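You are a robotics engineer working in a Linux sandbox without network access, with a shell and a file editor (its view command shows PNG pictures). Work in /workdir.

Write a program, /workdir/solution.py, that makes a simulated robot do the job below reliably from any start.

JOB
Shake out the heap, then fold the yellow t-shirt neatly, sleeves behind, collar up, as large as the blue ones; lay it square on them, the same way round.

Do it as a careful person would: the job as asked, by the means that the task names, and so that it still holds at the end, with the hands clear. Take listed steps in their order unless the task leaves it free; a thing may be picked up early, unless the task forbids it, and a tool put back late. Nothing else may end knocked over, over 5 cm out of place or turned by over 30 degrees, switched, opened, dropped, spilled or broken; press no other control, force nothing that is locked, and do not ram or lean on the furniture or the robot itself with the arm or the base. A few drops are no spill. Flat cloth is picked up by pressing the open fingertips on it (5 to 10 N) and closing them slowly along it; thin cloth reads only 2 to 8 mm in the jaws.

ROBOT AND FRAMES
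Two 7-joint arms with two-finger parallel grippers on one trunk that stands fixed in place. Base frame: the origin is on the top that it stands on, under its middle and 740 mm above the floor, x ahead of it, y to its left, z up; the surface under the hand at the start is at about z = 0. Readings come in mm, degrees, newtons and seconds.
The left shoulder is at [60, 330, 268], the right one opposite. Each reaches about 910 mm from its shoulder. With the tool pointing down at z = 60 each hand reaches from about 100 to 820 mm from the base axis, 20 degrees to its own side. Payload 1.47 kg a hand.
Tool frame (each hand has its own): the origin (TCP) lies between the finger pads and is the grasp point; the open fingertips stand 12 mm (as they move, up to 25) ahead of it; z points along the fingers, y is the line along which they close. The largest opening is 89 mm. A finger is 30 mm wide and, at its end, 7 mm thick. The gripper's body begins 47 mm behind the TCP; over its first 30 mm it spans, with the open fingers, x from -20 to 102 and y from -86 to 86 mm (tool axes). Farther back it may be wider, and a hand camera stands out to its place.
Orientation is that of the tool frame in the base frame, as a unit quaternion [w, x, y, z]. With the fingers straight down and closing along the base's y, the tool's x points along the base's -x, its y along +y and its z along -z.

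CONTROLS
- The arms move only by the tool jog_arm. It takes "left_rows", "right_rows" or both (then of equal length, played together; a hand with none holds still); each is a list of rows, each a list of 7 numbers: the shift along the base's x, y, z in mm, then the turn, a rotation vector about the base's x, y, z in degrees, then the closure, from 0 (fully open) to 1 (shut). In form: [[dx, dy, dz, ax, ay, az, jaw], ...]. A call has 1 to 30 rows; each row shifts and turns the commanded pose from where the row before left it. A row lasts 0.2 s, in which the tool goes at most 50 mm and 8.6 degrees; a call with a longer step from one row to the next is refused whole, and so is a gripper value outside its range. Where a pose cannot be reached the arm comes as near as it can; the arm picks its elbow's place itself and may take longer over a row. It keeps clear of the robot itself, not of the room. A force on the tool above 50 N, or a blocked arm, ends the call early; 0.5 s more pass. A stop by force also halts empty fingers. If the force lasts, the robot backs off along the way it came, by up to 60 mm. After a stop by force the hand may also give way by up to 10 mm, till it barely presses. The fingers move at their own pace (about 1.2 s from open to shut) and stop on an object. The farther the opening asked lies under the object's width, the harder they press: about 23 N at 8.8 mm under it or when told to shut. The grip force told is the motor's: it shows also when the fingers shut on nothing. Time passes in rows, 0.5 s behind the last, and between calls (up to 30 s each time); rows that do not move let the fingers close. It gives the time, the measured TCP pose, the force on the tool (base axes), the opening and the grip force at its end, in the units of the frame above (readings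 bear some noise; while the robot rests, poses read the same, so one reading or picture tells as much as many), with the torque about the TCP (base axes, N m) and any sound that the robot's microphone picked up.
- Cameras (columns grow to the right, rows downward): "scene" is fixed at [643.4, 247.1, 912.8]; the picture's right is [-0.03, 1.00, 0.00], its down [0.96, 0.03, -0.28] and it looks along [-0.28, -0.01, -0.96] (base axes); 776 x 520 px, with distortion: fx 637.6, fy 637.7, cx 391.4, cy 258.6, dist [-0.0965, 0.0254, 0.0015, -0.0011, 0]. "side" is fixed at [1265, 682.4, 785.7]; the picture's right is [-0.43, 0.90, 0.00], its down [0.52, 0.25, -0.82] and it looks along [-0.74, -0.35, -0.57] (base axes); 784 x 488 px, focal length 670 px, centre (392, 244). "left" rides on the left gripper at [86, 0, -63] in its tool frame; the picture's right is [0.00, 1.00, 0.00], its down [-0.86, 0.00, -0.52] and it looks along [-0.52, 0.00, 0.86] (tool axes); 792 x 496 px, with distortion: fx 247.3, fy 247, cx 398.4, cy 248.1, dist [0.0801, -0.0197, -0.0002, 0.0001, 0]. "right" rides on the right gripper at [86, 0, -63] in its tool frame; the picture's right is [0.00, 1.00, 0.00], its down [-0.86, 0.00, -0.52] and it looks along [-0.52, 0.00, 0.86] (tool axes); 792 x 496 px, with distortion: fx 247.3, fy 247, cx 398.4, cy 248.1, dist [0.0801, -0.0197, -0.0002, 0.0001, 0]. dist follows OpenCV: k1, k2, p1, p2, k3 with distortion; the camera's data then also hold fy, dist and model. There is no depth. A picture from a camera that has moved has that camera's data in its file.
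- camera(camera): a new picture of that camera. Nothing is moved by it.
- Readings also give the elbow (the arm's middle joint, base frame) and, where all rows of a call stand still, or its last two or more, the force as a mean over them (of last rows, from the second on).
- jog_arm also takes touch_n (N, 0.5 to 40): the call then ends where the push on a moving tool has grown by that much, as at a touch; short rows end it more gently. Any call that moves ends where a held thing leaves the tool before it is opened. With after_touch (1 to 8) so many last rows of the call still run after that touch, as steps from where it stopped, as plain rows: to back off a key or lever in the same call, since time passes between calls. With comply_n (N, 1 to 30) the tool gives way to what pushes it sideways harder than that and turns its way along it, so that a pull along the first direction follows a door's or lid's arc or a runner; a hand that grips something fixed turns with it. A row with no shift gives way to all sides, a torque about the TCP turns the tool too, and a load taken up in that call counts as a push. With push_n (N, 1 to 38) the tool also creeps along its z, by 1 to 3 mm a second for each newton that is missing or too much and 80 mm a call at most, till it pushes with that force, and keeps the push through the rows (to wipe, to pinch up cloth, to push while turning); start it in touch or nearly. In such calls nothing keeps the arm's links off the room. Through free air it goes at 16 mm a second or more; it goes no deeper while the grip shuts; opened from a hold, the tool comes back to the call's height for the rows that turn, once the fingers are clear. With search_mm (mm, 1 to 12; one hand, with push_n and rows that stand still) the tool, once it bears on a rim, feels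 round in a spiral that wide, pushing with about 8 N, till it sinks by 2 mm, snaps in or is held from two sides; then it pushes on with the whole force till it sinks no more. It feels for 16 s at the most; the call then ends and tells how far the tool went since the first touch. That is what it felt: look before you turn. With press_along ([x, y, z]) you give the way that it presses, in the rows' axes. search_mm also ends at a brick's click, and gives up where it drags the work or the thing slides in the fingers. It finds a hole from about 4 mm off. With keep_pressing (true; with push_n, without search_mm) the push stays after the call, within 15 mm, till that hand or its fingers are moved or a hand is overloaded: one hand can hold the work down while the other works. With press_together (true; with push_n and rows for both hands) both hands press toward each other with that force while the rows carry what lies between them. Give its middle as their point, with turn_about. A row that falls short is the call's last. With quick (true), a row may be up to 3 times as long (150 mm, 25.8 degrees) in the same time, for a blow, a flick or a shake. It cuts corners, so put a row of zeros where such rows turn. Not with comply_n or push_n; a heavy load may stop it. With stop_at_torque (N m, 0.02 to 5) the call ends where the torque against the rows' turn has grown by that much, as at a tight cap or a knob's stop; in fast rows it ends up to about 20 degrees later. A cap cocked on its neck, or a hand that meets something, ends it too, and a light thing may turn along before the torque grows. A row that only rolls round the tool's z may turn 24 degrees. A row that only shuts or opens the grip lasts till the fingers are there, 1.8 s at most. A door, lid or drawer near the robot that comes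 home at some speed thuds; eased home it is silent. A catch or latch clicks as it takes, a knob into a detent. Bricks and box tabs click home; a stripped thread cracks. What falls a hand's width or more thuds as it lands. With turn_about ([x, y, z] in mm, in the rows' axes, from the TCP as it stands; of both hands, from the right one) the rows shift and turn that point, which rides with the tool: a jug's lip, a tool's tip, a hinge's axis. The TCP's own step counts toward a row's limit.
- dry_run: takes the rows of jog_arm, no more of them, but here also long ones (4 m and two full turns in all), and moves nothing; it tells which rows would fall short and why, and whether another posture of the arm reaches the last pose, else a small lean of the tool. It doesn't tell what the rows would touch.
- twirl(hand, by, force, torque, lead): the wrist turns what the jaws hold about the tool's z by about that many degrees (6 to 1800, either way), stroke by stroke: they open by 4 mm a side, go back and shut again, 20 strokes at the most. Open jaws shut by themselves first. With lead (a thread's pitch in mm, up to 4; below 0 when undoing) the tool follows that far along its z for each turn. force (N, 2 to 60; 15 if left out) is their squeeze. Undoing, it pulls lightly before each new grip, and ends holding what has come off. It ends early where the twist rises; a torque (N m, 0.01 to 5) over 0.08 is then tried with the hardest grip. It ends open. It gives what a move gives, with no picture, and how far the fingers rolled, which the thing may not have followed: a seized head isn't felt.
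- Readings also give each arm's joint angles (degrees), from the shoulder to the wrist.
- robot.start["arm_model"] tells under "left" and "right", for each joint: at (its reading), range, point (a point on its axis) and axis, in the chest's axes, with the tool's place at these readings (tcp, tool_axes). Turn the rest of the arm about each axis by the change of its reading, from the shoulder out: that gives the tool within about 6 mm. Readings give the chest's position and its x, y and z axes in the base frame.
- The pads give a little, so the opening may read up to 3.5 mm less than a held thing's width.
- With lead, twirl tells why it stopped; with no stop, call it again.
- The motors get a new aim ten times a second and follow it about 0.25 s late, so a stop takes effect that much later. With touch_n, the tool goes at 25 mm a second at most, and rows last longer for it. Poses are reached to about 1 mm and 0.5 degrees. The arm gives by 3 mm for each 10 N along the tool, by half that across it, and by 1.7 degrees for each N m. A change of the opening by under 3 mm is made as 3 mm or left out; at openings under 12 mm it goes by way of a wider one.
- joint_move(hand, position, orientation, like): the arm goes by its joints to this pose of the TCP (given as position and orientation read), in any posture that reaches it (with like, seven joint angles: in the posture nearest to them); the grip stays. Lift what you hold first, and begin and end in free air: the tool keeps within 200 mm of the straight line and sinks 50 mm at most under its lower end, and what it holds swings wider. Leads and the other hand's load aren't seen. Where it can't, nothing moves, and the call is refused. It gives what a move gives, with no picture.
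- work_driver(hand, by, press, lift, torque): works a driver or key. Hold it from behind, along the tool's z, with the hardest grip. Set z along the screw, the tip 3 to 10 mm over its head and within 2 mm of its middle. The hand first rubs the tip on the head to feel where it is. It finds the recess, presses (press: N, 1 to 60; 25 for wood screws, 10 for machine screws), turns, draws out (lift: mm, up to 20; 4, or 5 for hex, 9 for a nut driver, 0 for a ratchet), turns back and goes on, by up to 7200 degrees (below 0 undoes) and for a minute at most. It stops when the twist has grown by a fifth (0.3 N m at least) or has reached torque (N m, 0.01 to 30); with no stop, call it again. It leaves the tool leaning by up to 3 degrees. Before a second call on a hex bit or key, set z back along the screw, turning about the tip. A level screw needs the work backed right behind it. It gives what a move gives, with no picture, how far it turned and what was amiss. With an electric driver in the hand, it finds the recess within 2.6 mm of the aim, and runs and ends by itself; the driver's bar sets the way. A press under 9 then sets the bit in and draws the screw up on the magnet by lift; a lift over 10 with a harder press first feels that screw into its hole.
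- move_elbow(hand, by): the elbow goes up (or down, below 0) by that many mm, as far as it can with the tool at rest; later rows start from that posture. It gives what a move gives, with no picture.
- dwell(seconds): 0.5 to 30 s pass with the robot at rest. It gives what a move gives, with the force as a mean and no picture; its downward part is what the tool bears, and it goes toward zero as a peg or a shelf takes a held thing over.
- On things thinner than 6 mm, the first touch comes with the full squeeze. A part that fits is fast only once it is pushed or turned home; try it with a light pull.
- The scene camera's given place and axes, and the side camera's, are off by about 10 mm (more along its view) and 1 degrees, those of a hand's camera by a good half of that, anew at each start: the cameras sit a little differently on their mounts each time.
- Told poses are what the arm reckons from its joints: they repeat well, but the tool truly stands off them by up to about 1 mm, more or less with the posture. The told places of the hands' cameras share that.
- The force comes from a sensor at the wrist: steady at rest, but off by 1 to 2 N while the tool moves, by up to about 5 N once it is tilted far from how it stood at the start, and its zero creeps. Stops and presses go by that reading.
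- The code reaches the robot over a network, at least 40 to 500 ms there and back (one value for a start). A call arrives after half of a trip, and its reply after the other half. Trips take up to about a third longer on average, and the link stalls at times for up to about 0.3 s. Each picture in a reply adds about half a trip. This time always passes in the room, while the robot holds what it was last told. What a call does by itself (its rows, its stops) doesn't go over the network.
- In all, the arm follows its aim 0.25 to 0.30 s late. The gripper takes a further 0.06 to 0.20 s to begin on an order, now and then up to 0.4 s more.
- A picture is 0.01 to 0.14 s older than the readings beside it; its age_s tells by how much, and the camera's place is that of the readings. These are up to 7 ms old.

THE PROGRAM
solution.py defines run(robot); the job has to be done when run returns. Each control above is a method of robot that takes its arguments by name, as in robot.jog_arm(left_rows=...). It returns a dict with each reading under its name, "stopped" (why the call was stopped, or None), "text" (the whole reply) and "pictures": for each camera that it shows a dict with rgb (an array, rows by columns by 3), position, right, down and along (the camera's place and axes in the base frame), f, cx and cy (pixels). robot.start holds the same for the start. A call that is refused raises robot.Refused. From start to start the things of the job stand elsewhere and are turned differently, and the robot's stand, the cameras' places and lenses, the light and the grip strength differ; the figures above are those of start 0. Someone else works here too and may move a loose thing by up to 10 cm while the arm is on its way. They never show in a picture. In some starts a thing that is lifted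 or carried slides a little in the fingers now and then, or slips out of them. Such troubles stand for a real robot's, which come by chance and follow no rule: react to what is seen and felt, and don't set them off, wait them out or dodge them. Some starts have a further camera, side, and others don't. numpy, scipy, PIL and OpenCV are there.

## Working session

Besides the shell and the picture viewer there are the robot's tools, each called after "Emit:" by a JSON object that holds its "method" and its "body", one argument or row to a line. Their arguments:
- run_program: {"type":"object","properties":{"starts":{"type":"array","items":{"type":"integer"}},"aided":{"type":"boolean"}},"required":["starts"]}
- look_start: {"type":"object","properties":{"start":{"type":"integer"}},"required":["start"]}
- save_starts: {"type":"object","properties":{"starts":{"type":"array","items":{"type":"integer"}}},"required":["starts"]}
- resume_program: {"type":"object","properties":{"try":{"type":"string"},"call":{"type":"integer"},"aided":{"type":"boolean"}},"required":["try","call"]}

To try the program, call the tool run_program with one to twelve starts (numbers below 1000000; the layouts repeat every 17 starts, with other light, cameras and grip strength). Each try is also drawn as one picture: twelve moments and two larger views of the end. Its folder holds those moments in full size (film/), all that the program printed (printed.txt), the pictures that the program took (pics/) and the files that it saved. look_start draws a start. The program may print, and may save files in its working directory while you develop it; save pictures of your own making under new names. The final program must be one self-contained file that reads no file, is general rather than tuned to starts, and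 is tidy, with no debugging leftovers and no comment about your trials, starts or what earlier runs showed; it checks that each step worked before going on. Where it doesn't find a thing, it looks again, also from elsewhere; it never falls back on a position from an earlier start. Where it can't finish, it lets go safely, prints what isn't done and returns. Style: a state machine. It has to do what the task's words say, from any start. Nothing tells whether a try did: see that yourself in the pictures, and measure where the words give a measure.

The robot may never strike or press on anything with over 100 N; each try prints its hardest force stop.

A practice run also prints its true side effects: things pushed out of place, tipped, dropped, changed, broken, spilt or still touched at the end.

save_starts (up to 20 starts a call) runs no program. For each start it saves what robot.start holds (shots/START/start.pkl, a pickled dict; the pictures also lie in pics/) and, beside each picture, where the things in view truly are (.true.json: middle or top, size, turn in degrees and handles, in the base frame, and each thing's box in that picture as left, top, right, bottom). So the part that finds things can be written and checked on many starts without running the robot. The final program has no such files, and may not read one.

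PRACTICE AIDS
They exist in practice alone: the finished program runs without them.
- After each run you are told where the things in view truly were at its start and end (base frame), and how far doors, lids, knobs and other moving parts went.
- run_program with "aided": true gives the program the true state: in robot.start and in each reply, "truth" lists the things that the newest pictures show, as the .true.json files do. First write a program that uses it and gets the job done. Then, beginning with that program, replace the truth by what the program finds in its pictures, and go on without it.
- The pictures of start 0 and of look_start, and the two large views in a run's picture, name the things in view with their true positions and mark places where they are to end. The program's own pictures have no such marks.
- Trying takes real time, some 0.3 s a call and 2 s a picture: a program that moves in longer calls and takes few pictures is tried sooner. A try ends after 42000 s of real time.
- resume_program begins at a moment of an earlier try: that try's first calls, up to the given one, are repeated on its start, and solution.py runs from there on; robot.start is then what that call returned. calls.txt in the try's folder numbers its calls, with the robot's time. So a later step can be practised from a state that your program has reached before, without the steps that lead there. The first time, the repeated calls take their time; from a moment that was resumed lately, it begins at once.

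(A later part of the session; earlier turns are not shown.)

View /tmp/m.jpg

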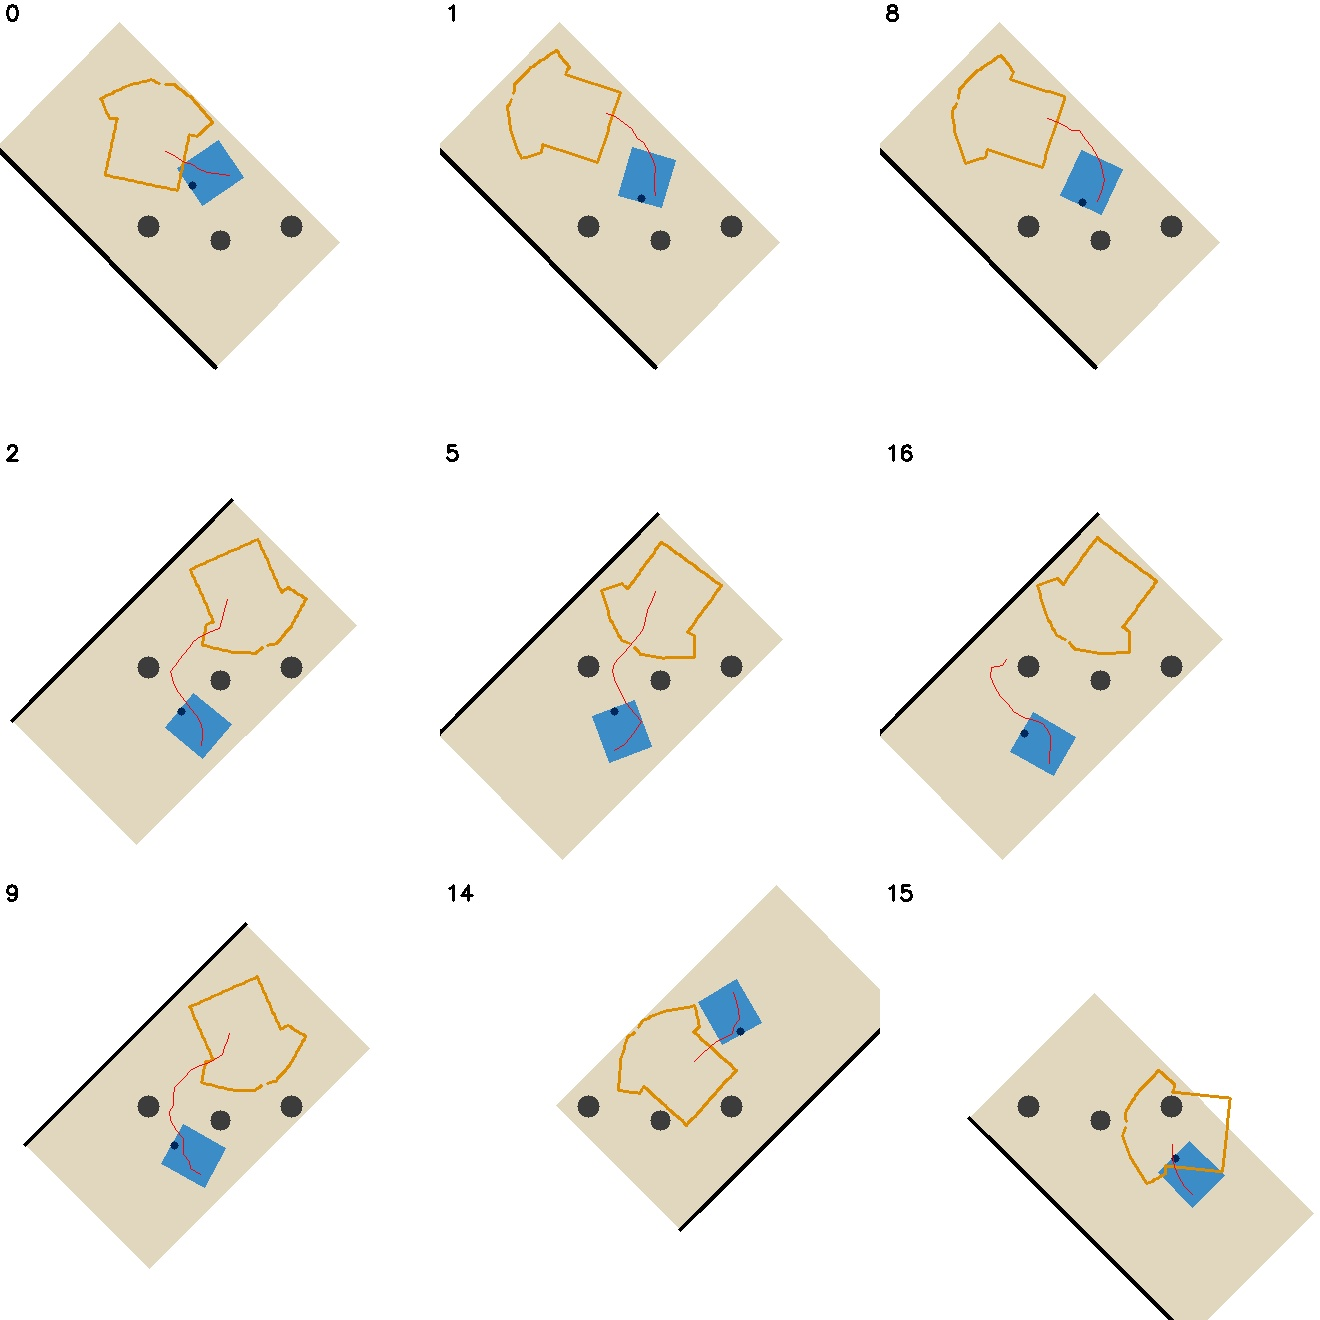

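```bash
cd /workdir; ls -la src dev data | head -100; wc -l src/*.py dev/*.py; ps aux | grep python | head
```

```text
data:
total 11344
drwxr-xr-x 2 agent agent    4096 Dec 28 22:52 .
drwxr-xr-x 9 agent agent    4096 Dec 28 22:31 ..
-rw-r--r-- 1 agent agent 9375161 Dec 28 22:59 g1.pkl
-rw-r--r-- 1 agent agent 2046777 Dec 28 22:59 g2.pkl
-rw-r--r-- 1 agent agent  175519 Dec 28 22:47 t0.net

dev:
total 152
drwxr-xr-x 3 agent agent  4096 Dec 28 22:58 .
drwxr-xr-x 9 agent agent  4096 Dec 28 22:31 ..
drwxr-xr-x 2 agent agent  4096 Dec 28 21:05 __pycache__
-rw-r--r-- 1 agent agent  4150 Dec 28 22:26 acts.py
-rw-r--r-- 1 agent agent  2317 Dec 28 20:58 aid.py
-rw-r--r-- 1 agent agent  1165 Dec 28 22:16 charts.py
-rw-r--r-- 1 agent agent 17977 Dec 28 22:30 cloth.py
-rw-r--r-- 1 agent agent  6942 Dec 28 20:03 core.py
-rw-r--r-- 1 agent agent  7842 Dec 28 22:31 draw.py
-rw-r--r-- 1 agent agent   176 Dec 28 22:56 ed.py
-rw-r--r-- 1 agent agent  5632 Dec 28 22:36 exp005.py
-rw-r--r-- 1 agent agent  1252 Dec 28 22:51 fold1.py
-rw-r--r-- 1 agent agent  3626 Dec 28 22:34 foldtest.py
-rw-r--r-- 1 agent agent  4127 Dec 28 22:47 gaptest.py
-rw-r--r-- 1 agent agent  3979 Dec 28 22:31 gen.py
-rw-r--r-- 1 agent agent 10941 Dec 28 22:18 jit.py
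-rw-r--r-- 1 agent agent   942 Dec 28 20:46 lib.py
-rw-r--r-- 1 agent agent  3005 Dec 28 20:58 mock0.py
-rw-r--r-- 1 agent agent   772 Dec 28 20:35 mont.py
-rw-r--r-- 1 agent agent  5634 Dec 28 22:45 net.py
-rw-r--r-- 1 agent agent  1414 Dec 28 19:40 ov.py
-rw-r--r-- 1 agent agent  1725 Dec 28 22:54 piles.py
-rw-r--r-- 1 agent agent  2290 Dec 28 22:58 spots.py
-rw-r--r-- 1 agent agent  1527 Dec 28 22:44 stat1.py
-rw-r--r-- 1 agent agent  3503 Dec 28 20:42 table.py
-rw-r--r-- 1 agent agent  1192 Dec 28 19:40 top.py

src:
total 92
drwxr-xr-x 2 agent agent  4096 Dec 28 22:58 .
drwxr-xr-x 9 agent agent  4096 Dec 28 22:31 ..
-rw-r--r-- 1 agent agent  4850 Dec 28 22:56 a_geom.py
-rw-r--r-- 1 agent agent 17472 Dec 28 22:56 b_arm.py
-rw-r--r-- 1 agent agent  5141 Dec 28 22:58 c_body.py
-rw-r--r-- 1 agent agent 14990 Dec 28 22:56 d_sight.py
-rw-r--r-- 1 agent agent 15251 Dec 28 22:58 e_moves.py
-rw-r--r-- 1 agent agent 13232 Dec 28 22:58 f_plans.py
   140 src/a_geom.py
   313 src/b_arm.py
   109 src/c_body.py
   283 src/d_sight.py
   280 src/e_moves.py
   219 src/f_plans.py
    70 dev/acts.py
    34 dev/aid.py
    21 dev/charts.py
   416 dev/cloth.py
   121 dev/core.py
   118 dev/draw.py
     5 dev/ed.py
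    87 dev/exp005.py
    20 dev/fold1.py
    52 dev/foldtest.py
    60 dev/gaptest.py
    61 dev/gen.py
   189 dev/jit.py
    14 dev/lib.py
    48 dev/mock0.py
    12 dev/mont.py
    74 dev/net.py
    25 dev/ov.py
    24 dev/piles.py
    27 dev/spots.py
    30 dev/stat1.py
    56 dev/table.py
    27 dev/top.py
  2935 total
agent     3862  0.0  0.0   4320  2624 ?        S    22:59   0:00 grep python
```

```bash
cd /workdir; cat src/a_geom.py src/b_arm.py
```

```text
import time

import cv2
import numpy as np
from scipy import ndimage as ndi
from scipy.optimize import least_squares
from scipy.spatial.transform import Rotation

HANDS = ("left", "right")
UP = np.array([0.0, 0.0, 1.0])
CORNERS = np.array([(-1, -1), (1, -1), (1, 1), (-1, 1)])


class Trouble(Exception):
    """A step did not work; the state machine looks again and goes on from what it sees."""


# ---------------------------------------------------------------- geometry

def other(hand):
    return "left" if hand == "right" else "right"


def norm(v):
    return np.linalg.norm(v, axis=-1)


def unit(v):
    v = np.asarray(v, float)
    return v / np.maximum(norm(v), 1e-9)[..., None]


def heading(degrees):
    """The level unit vector at this angle from the base's x."""
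    a = np.radians(degrees)
    return np.stack([np.cos(a), np.sin(a), 0 * a], -1)


def bearing(v):
    return np.degrees(np.arctan2(v[..., 1], v[..., 0]))


def wrap(degrees):
    return (degrees + 180) % 360 - 180


def at_height(p, z):
    return np.array([p[0], p[1], z], float)


def spin(rotvec):
    """Rotation matrices of rotation vectors (radians)."""
    rotvec = np.asarray(rotvec, float)
    return Rotation.from_rotvec(rotvec.reshape(-1, 3)).as_matrix().reshape(rotvec.shape + (3,))


def turn_between(a, b):
    """The rotation vectors that take frames a to frames b."""
    m = b @ np.swapaxes(a, -1, -2)
    return Rotation.from_matrix(m.reshape(-1, 3, 3)).as_rotvec().reshape(m.shape[:-1])


def tool_down(yaw, lean=0.0, toward=0.0):
    """Fingers down with the tool's x at this yaw, then leant so that they point toward a bearing."""
    x = heading(yaw)
    frame = np.stack([x, np.cross(-UP, x), 0 * x - UP], -1)
    return spin(np.radians(lean)[..., None] * np.cross(-UP, heading(toward))) @ frame


def segment_distance(p, a, b):
    a, b = np.asarray(a, float), np.asarray(b, float)
    t = np.clip((p - a) @ (b - a) / max((b - a) @ (b - a), 1e-9), 0, 1)
    return norm(p - a - t[..., None] * (b - a))


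class Frame:
    """Level axes of a shirt: up points to its collar, side to the right of that. May stand for many at once."""

    def __init__(self, origin, angle):
        self.origin, self.angle = np.asarray(origin, float) * [1, 1, 0], angle
        self.up, self.side = heading(angle), heading(angle - 90)

    def __getitem__(self, index):
        return Frame(self.origin[index], self.angle[index])

    def at(self, local):
        """The places of points given as (side, up)."""
        local = np.asarray(local, float)
        origin = self.origin if local.ndim == 1 else self.origin[..., None, :]
        return origin + local @ np.stack([self.side, self.up], -2)

    def local(self, points):
        offset = points - self.origin
        return np.stack([(offset * self.side).sum(-1), (offset * self.up).sum(-1)], -1)


class Box(Frame):
    """A folded shirt or a pile of them, with its origin in the middle; the size is width and length."""

    def __init__(self, origin, angle, size, height=0.0):
        super().__init__(origin, angle)
        self.size, self.height = np.array(size, float), height

    def outside(self, points):
        beyond = np.abs(self.local(points)) - self.size / 2
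        return norm(np.maximum(beyond, 0)) + np.minimum(beyond.max(-1), 0)

    def corners(self, margin=0.0):
        return self.at(CORNERS * (self.size / 2 + margin))


class View:
    """A picture with its camera's data."""

    def __init__(self, picture):
        self.rgb = picture["rgb"]
        self.position = np.array(picture["position"], float)
        self.axes = np.array([picture["right"], picture["down"], picture["along"]], float)
        self.lens = np.array([[picture["f"], 0, picture["cx"]],
                              [0, picture.get("fy", picture["f"]), picture["cy"]], [0, 0, 1.0]])
        self.dist = np.array(picture.get("dist", np.zeros(5)), float)

    def pixels(self, local):
        """Pixels of points given in the camera's axes; far outside the picture where not in view."""
        z = np.maximum(local[..., 2], 1e-3)
        x, y = local[..., 0] / z, local[..., 1] / z
        r2 = np.minimum(x * x + y * y, 100)
        (fx, _, cx), (_, fy, cy) = self.lens[:2]
        k1, k2, p1, p2, k3 = self.dist
        gain = 1 + r2 * (k1 + r2 * (k2 + r2 * k3))
        u = fx * (x * gain + 2 * p1 * x * y + p2 * (r2 + 2 * x * x)) + cx
        v = fy * (y * gain + p1 * (r2 + 2 * y * y) + 2 * p2 * x * y) + cy
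        ahead = (local[..., 2] > 1) & (r2 < 1.1 * (cx * cx + cy * cy) / fx ** 2 + 0.1)
        return np.where(ahead[..., None], np.stack([u, v], -1), -999).astype(np.float32)

    def project(self, points):
        return self.pixels((points - self.position) @ self.axes.T)

    def holds(self, pixels):
        return ((pixels > 2) & (pixels < np.array(self.rgb.shape[1::-1]) - 3)).all(-1)


# ---------------------------------------------------------------- the arms and the room

# Spheres round the right arm standing upright: link, place from the shoulder, radius. The left is its mirror image.
LINK_SPHERES = np.array([
    (0, 0, 0, -225, 54), (0, 0, 0, -150, 46), (0, 0, 0, -70, 46), (0, 0, 15, 0, 50),
    (1, 0, 75, 0, 52), (1, 0, 80, 65, 50), (1, 0, 65, 135, 52), (1, 0, 0, 155, 48),
    (2, 10, 0, 225, 48), (2, 52, 15, 293, 48), (2, 52, -30, 293, 48),
    (3, 52, -80, 293, 48), (3, 15, -80, 345, 48), (3, -25, -60, 390, 48), (3, -25, 0, 400, 47),
    (4, -25, 0, 470, 44), (4, -25, -50, 555, 40), (4, -25, -55, 635, 42),
    (5, -25, 0, 635, 45), (5, -101, 0, 625, 48), (5, -101, 0, 700, 46)], float)
# A hand's place is that of its shut fingertips, this far ahead of the TCP.
TIP = 25.0
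# Spheres round the gripper and its camera, in tool axes from the fingertips.
TOOL_SPHERES = np.array([(0, 0, -155, 52), (0, 0, -110, 48), (0, 52, -73, 30), (0, -52, -73, 30),
                         (86, 0, -88, 24), (-45, 0, -115, 25), (0, 0, -35, 22)], float)
RADII = np.r_[LINK_SPHERES[:, 4], TOOL_SPHERES[:, 3]]
SHOULDER, WRIST, GRIPPER = 8, 17, len(LINK_SPHERES)   # where these parts end or begin among the spheres
POLE = [((0, 0, 0), (0, 0, 60), 50), ((45, 0, 100), (-100, 0, 100), 32),
        ((-5, 0, 120), (-160, 0, 780), 24), ((-110, -25, 825), (-110, 25, 825), 75)]
TABLE_LENGTH, TABLE_DEPTH = 1430.0, 810.0
SHELF_DEPTH, SHELF_HEIGHT, SHELF_MARGIN = 300.0, 678.0, 30.0


class Arm:
    """Kinematics of one arm, for many postures at once (radians)."""

    def __init__(self, model, chest, mirrored):
        self.at = np.radians(model["at"])
        self.limits = np.radians(model["range"])
        self.points = np.array(model["point"]) + chest
        self.axes = unit(model["axis"])
        self.base = at_height(self.points[0], 0)
        self.tool = Rotation.from_matrix(np.array(model["tool_axes"]).T).as_matrix()
        self.tip = np.array(model["tcp"]) + chest + TIP * self.tool[:, 2]
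        self.cross = np.array([np.cross(np.eye(3), a) for a in self.axes])
        self.cross2 = self.cross @ self.cross
        turns, shifts = self.chain(np.zeros((1, 7)))
        link = LINK_SPHERES[:, 0].astype(int)
        upright = self.points[0] + LINK_SPHERES[:, 1:4] * [1, -1 if mirrored else 1, 1]
        self.link = np.r_[link, np.full(len(TOOL_SPHERES), 6)]
        self.centres = np.r_[np.einsum("sab,sa->sb", turns[0, link], upright - shifts[0, link]),
                             self.tip + TOOL_SPHERES[:, :3] @ self.tool.T]

    def chain(self, q):
        d = (q - self.at)[..., None, None]
        turns = np.eye(3) + np.sin(d) * self.cross + (1 - np.cos(d)) * self.cross2
        shifts = self.points[..., None] - turns @ self.points[..., None]
        for j in range(1, 7):
            shifts[:, j] = shifts[:, j - 1] + turns[:, j - 1] @ shifts[:, j]
            turns[:, j] = turns[:, j - 1] @ turns[:, j]
        return turns, shifts[..., 0]

    def pose(self, q):
        turns, shifts = self.chain(q)
        return turns[:, 6] @ self.tip + shifts[:, 6], turns[:, 6] @ self.tool

    def spheres(self, q):
        turns, shifts = self.chain(q)
        return np.einsum("nsab,sb->nsa", turns[:, self.link], self.centres) + shifts[:, self.link]

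    def follow(self, q, position, frame, steps):
        """Go toward tool poses with the least joint motion, as the arm's controller does. Also gives the miss."""
        for _ in range(steps):
            turns, shifts = self.chain(q)
            tip = turns[:, 6] @ self.tip + shifts[:, 6]
            axes = (turns @ self.axes[..., None])[..., 0]
            levers = tip[:, None] - (turns @ self.points[..., None])[..., 0] - shifts
            jacobian = np.concatenate([np.cross(axes, levers), 200 * axes], 2)
            m = frame @ np.swapaxes(turns[:, 6] @ self.tool, 1, 2)
            twist = np.stack([m[:, 2, 1] - m[:, 1, 2], m[:, 0, 2] - m[:, 2, 0], m[:, 1, 0] - m[:, 0, 1]], 1) / 2
            angle = np.arctan2(norm(twist), (np.einsum("nii->n", m) - 1) / 2)
            error = np.c_[position - tip, 200 * unit(twist) * angle[:, None]]
            gram = np.swapaxes(jacobian, 1, 2) @ jacobian + 30 * np.eye(6)
            dq = (jacobian @ np.linalg.solve(gram, error[..., None]))[..., 0]
            dq *= np.minimum(1, 0.5 / np.maximum(np.abs(dq).max(1), 1e-9))[:, None]
            q = np.clip(q + dq, self.limits[:, 0], self.limits[:, 1])
        return q, norm(error)

    def postures(self, position, frame, rng, swivel=0.35):
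        """An elbow-up posture for each tool pose, with the elbow swung out at random. Also gives the miss."""
        wrist = position - 272 * frame[:, :, 2] - self.points[0]
        around = np.arctan2(wrist[:, 1], wrist[:, 0])
        reach = np.clip(norm(wrist) - 50, 120, 620)
        hand = self.axes[0, 2]
        q = np.zeros((len(position), 7))
        q[:, 2] = swivel * rng.normal(size=len(q))
        q[:, 0] = hand * around - 0.7 * q[:, 2]
        q[:, 3] = 0.4 + np.arccos((reach ** 2 - 298 ** 2 - 351 ** 2) / (2 * 298 * 351))
        q[:, 1] = np.arctan2(norm(wrist[:, :2]), wrist[:, 2]) - 0.5 * q[:, 3]
        q[:, 5] = np.pi - q[:, 1] - q[:, 3]
        twist = turn_between(self.pose(q)[1], frame)
        q[:, 6] = -hand * twist[:, 2]
        return self.follow(np.clip(q, self.limits[:, 0], self.limits[:, 1]), position, frame, 14)


class Room:
    """The table, with a wall and shelves along one side, a wall at one end and a fan off the other."""

    def __init__(self, angle, end, wall):
        self.axes = np.array([heading(angle), heading(angle + 90), UP])   # to the free end, to the wall, up
        self.end, self.wall = end, wall
        self.pile = None

    def on_table(self, points):
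        """How far inside the table's outline the points lie."""
        u, v = points @ self.axes[0] - self.end, points @ self.axes[1] - self.wall
        return np.minimum(np.minimum(-u, u + TABLE_LENGTH), np.minimum(-v, v + TABLE_DEPTH))

    def from_walls(self, points):
        return np.minimum(self.wall - points @ self.axes[1], points @ self.axes[0] - self.end + TABLE_LENGTH)

    def gaps(self, centres):
        """The gap between each sphere of an arm and the nearest fixed thing."""
        u, v, z = np.moveaxis(centres @ self.axes.T - [self.end, self.wall, 0], -1, 0)
        beside, below = np.maximum(-SHELF_DEPTH - v, 0), np.maximum(SHELF_HEIGHT - z, 0)
        shelf = np.sqrt(beside ** 2 + below ** 2 + np.maximum(u - 10, 0) ** 2)
        along = np.maximum(np.minimum(np.abs(u + 215), np.abs(u + TABLE_LENGTH - 215)) - 25, 0)
        bracket = np.sqrt(along ** 2 + np.maximum(-255 - v, 0) ** 2 + np.maximum(SHELF_HEIGHT - 25 - z, 0) ** 2)
        fan = np.sqrt((u - 470) ** 2 + (v + 420) ** 2 + (z - 250) ** 2) - 260
        gap = np.minimum.reduce([shelf - SHELF_MARGIN, bracket - SHELF_MARGIN / 2, fan, -v, u + TABLE_LENGTH])
        for a, b, radius in POLE:
            gap = np.minimum(gap, segment_distance(centres, a, b) - radius)
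        floor = np.hypot(z, np.minimum(self.on_table(centres), 0))
        if self.pile is not None:
            floor = np.minimum(floor, np.hypot(z - self.pile.height, np.maximum(self.pile.outside(centres), 0)))
        gap[..., SHOULDER:-1] = np.minimum(gap, floor + 12)[..., SHOULDER:-1]
        return gap - RADII


def sphere_gaps(a, a_radii, b, b_radii):
    """For each sphere of a, the gap to the nearest of b."""
    squares = (a * a).sum(-1)[..., None] + (b * b).sum(-1)[..., None, :] - 2 * a @ np.swapaxes(b, -1, -2)
    return (np.sqrt(np.maximum(squares, 0)) - b_radii).min(-1) - a_radii


class Planner:
    """Finds postures and paths that keep the arms off the room, the pole and each other."""

    def __init__(self, arms, room):
        self.arms, self.room = arms, room
        self.rng = np.random.default_rng(0)
        # What stays of an arm wherever it is moved aside: its column and the room round its shoulder.
        rank = np.arange(len(RADII))
        column = np.where(rank[:, None] < 4, UP * (45 + 70 * rank[:, None]),
                          55 * heading(60.0 * rank) + UP * (270 + 60 * ((rank[:, None] - 4) // 6)))
        self.columns = {hand: arm.base + column for hand, arm in arms.items()}

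    def clearance(self, hand, q, others=None):
        """The least gap in each posture; others are the other arm's spheres."""
        centres = self.arms[hand].spheres(q)
        gap = self.room.gaps(centres)[:, 4:].min(1)
        own = sphere_gaps(centres[:, WRIST:], RADII[WRIST:], centres[:, :SHOULDER + 1], RADII[:SHOULDER + 1])
        gap = np.minimum(gap, own.min(1) + 5)
        if others is not None:
            gap = np.minimum(gap, sphere_gaps(centres, RADII, others, RADII).min(1))
        return gap

    def strain(self, hand, q, miss, others=None):
        """Under 1 for a posture with room to spare, over 10 for one that will not do."""
        limits = self.arms[hand].limits
        spare = np.degrees(np.minimum(q - limits[:, 0], limits[:, 1] - q)).min(1)
        gap = self.clearance(hand, q, others)
        return (np.maximum(40 - gap, 0) / 9) ** 2 + (np.maximum(10 - spare, 0) / 2.5) ** 2 + np.maximum(miss - 3, 0)

    def roll(self, hand, q, positions, frames, others=None):
        """Follow key poses (paths, keys, ...) from postures q. Gives the worst strain and the postures at the keys."""
        arm = self.arms[hand]
        worst = np.zeros(len(q))
        visited = [q]
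        for k in range(1, positions.shape[1]):
            shift, turn = positions[:, k] - positions[:, k - 1], turn_between(frames[:, k - 1], frames[:, k])
            parts = int(np.clip(max(np.median(norm(shift)) / 70, np.median(norm(turn)) / 0.3), 0, 7)) + 1
            for t in np.arange(1, parts + 1) / parts:
                q, miss = arm.follow(q, positions[:, k - 1] + t * shift, spin(t * turn) @ frames[:, k - 1], 3)
                near = others if others is None or others.ndim == 2 else others[k - 1] + t * (others[k] - others[k - 1])
                worst = np.maximum(worst, self.strain(hand, q, miss, near))
            visited.append(q)
        return worst, np.stack(visited, 1)

    def easy_frames(self, hand, positions, yaws):
        """Tool frames for these points: down, but leant outward where the point is high or far."""
        away = positions - self.arms[hand].base
        radius, z = norm(away[..., :2]), positions[..., 2]
        lean = np.clip((z - 200) * 0.22, 0, 75) * np.clip((radius - 220) / 250, 0, 1)
        lean = np.maximum(lean, np.clip((np.hypot(radius, 0.5 * z) - 660) * 0.27, 0, 70))
        return tool_down(yaws, lean, bearing(away))

    def rough_cost(self, hand, positions, yaws):
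        """The strain of many paths (paths, keys, 3), judged by their key points alone."""
        flat = positions.reshape(-1, 3)
        q, miss = self.arms[hand].postures(flat, self.easy_frames(hand, flat, yaws.ravel()), self.rng, 0)
        return self.strain(hand, q, miss).reshape(positions.shape[:2]).max(1)

    def shape(self, hand, keys, start=None, others=None, rounds=7, count=72):
        """Choose the tool's frames along a path, within what each key allows, and the posture to begin in."""
        arm = self.arms[hand]
        positions = np.array([key.position for key in keys])
        yaws = np.array([key.yaw for key in keys])
        loose = np.array([[key.roll, key.pitch, key.swing] for key in keys])
        easy = self.easy_frames(hand, positions, yaws)
        wanted = np.array([key.frame() for key in keys])
        mean = np.einsum("kab,ka->kb", tool_down(yaws), np.degrees(turn_between(wanted, easy)))
        mean = np.clip(mean, -loose, loose)
        spread = np.minimum(loose, 50) * 0.5
        best = None
        for attempt in range(rounds):
            drift = self.rng.normal(size=(count, 1, 3)) * 0.7 + self.rng.normal(size=(count, len(keys), 3)) * 0.6
            drift[:8] = 0
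            offsets = np.clip(mean + spread * drift, -loose, loose)
            if best is not None:
                offsets[0] = best[3]
            axes = np.radians(offsets[..., None, :]) * tool_down(yaws)
            frames = spin(axes[..., 2]) @ spin(axes[..., 0] + axes[..., 1]) @ wanted
            if start is not None:
                q, miss = np.tile(start, (count, 1)), np.zeros(count)
                frames[:, 0] = arm.pose(start[None])[1]
            elif best is None:
                q, miss = arm.postures(np.tile(positions[0], (count, 1)), frames[:, 0], self.rng, 0.5)
            else:
                q = best[2][0] + 0.25 * self.rng.normal(size=(count, 7)) * (np.arange(count) > 0)[:, None]
                q, miss = arm.follow(q, positions[0], frames[:, 0], 7)
            worst, visited = self.roll(hand, q, np.tile(positions, (count, 1, 1)), frames, others)
            worst += np.maximum(miss - 3, 0)
            cost = (worst + 1.5 * ((offsets / np.maximum(loose, 1)) ** 2).mean(1).sum(1)
                    + 0.25 * np.abs(np.diff(visited, axis=1)).max(2).sum(1) + 0.3 * np.abs(visited[:, 0, 2]))
            order = np.argsort(cost)
            best = worst[order[0]], frames[order[0]], visited[order[0]], offsets[order[0]], cost[order[0]]
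            mean = offsets[order[:8]].mean(0)
            spread = 0.5 * spread + 0.6 * offsets[order[:8]].std(0)
            if (attempt >= 2 and best[0] < 0.7) or (attempt >= 2 and best[0] > 400 / attempt):
                break
        return Course(hand, keys, best[1], best[2], best[0], best[4])

    def route(self, hand, start, goal, others, floor):
        """Postures that lead from start to goal by straight joint moves, the hand staying above floor.
        Among the postures tried on the way are some with the arm tucked in, to turn past the pole."""
        arm = self.arms[hand]
        ends = np.array([start, goal])
        at_ends = self.clearance(hand, ends, others)
        floor = min(floor, arm.pose(ends)[0][:, 2].min() - 15)

        def roomy(q):
            """Only near a tight start or goal may the arm be as tight as there."""
            least = (at_ends - 3 + 25 * np.abs(q[:, None] - ends).max(2)).min(1)
            return self.clearance(hand, q, others) > np.minimum(least, 22)

        def free(a, b):
            q = (a[:, None] + np.linspace(0, 1, 22)[:, None] * (b - a)[:, None]).reshape(-1, 7)
            ok = roomy(q) & (arm.pose(q)[0][:, 2] > floor)
            return ok.reshape(len(a), -1).all(1)

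        if free(ends[:1], ends[1:])[0]:
            return [goal]
        trees = [[[start]], [[goal]]]
        for attempt in range(14):
            mix = self.rng.uniform(-0.1, 1.1, size=(150, 7))
            via = start + mix * (goal - start) + self.rng.normal(size=(150, 7)) * (0.2 + 0.06 * attempt)
            if attempt:
                via[:60, 1:6] = np.radians([-42, 0, 156, 0, 66] + self.rng.normal(size=(60, 5)) * [12, 12, 9, 15, 20])
                via[:30, 0] = ends[np.arange(30) % 2, 0] + 0.15 * self.rng.normal(size=30)
            via = np.clip(via, arm.limits[:, 0] + 0.1, arm.limits[:, 1] - 0.1)
            via = via[roomy(via)]
            if not len(via):
                continue
            links = []
            for tree in trees:
                tips = np.array([branch[-1] for branch in tree])
                nearest = np.abs(via[:, None] - tips).max(2).argmin(1)
                links.append((nearest, free(tips[nearest], via)))
            both = np.flatnonzero(links[0][1] & links[1][1])
            if len(both):
                paths = [trees[0][links[0][0][i]] + [via[i]] + trees[1][links[1][0][i]][::-1] for i in both]
                path = min(paths, key=lambda path: np.abs(np.diff(path, axis=0)).max(1).sum())
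                short = [start]
                while len(path) > 1:
                    reached = free(np.tile(path[0], (len(path) - 1, 1)), np.array(path[1:]))
                    path = path[1 + max(np.flatnonzero(reached), default=0):]
                    short.append(path[0])
                return short[1:]
            for tree, (nearest, ok) in zip(trees, links):
                tree += [tree[nearest[i]] + [via[i]] for i in np.flatnonzero(ok)[:25]]
        return None


class Key:
    """A key point of a hand's path. The tool points down at a yaw, leant about its x (roll) and its y (pitch).
    The planner may add as much roll, pitch and yaw (swing) as given, in degrees."""

    def __init__(self, position, yaw, roll=0, pitch=0, swing=0, lean=(0, 0)):
        self.position, self.yaw = np.array(position, float), float(yaw)
        self.roll, self.pitch, self.swing, self.lean = roll, pitch, swing, lean

    def frame(self):
        return tool_down(self.yaw, *self.lean)


class Course:
    """A planned path: its keys with the tool's frame and the arm's posture at each."""

    def __init__(self, hand, keys, frames, postures, strain, cost):
        self.hand, self.frames, self.postures, self.strain, self.cost = hand, frames, postures, strain, cost
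        self.positions = np.array([key.position for key in keys])
        self.ok = strain < 10

    def pose(self, index):
        """The tool's pose at a key, or part of the way on to the next."""
        key, share = int(index), index % 1
        if not share:
            return self.positions[key], self.frames[key]
        return (self.positions[key] + share * (self.positions[key + 1] - self.positions[key]),
                spin(share * turn_between(self.frames[key], self.frames[key + 1])) @ self.frames[key])
```

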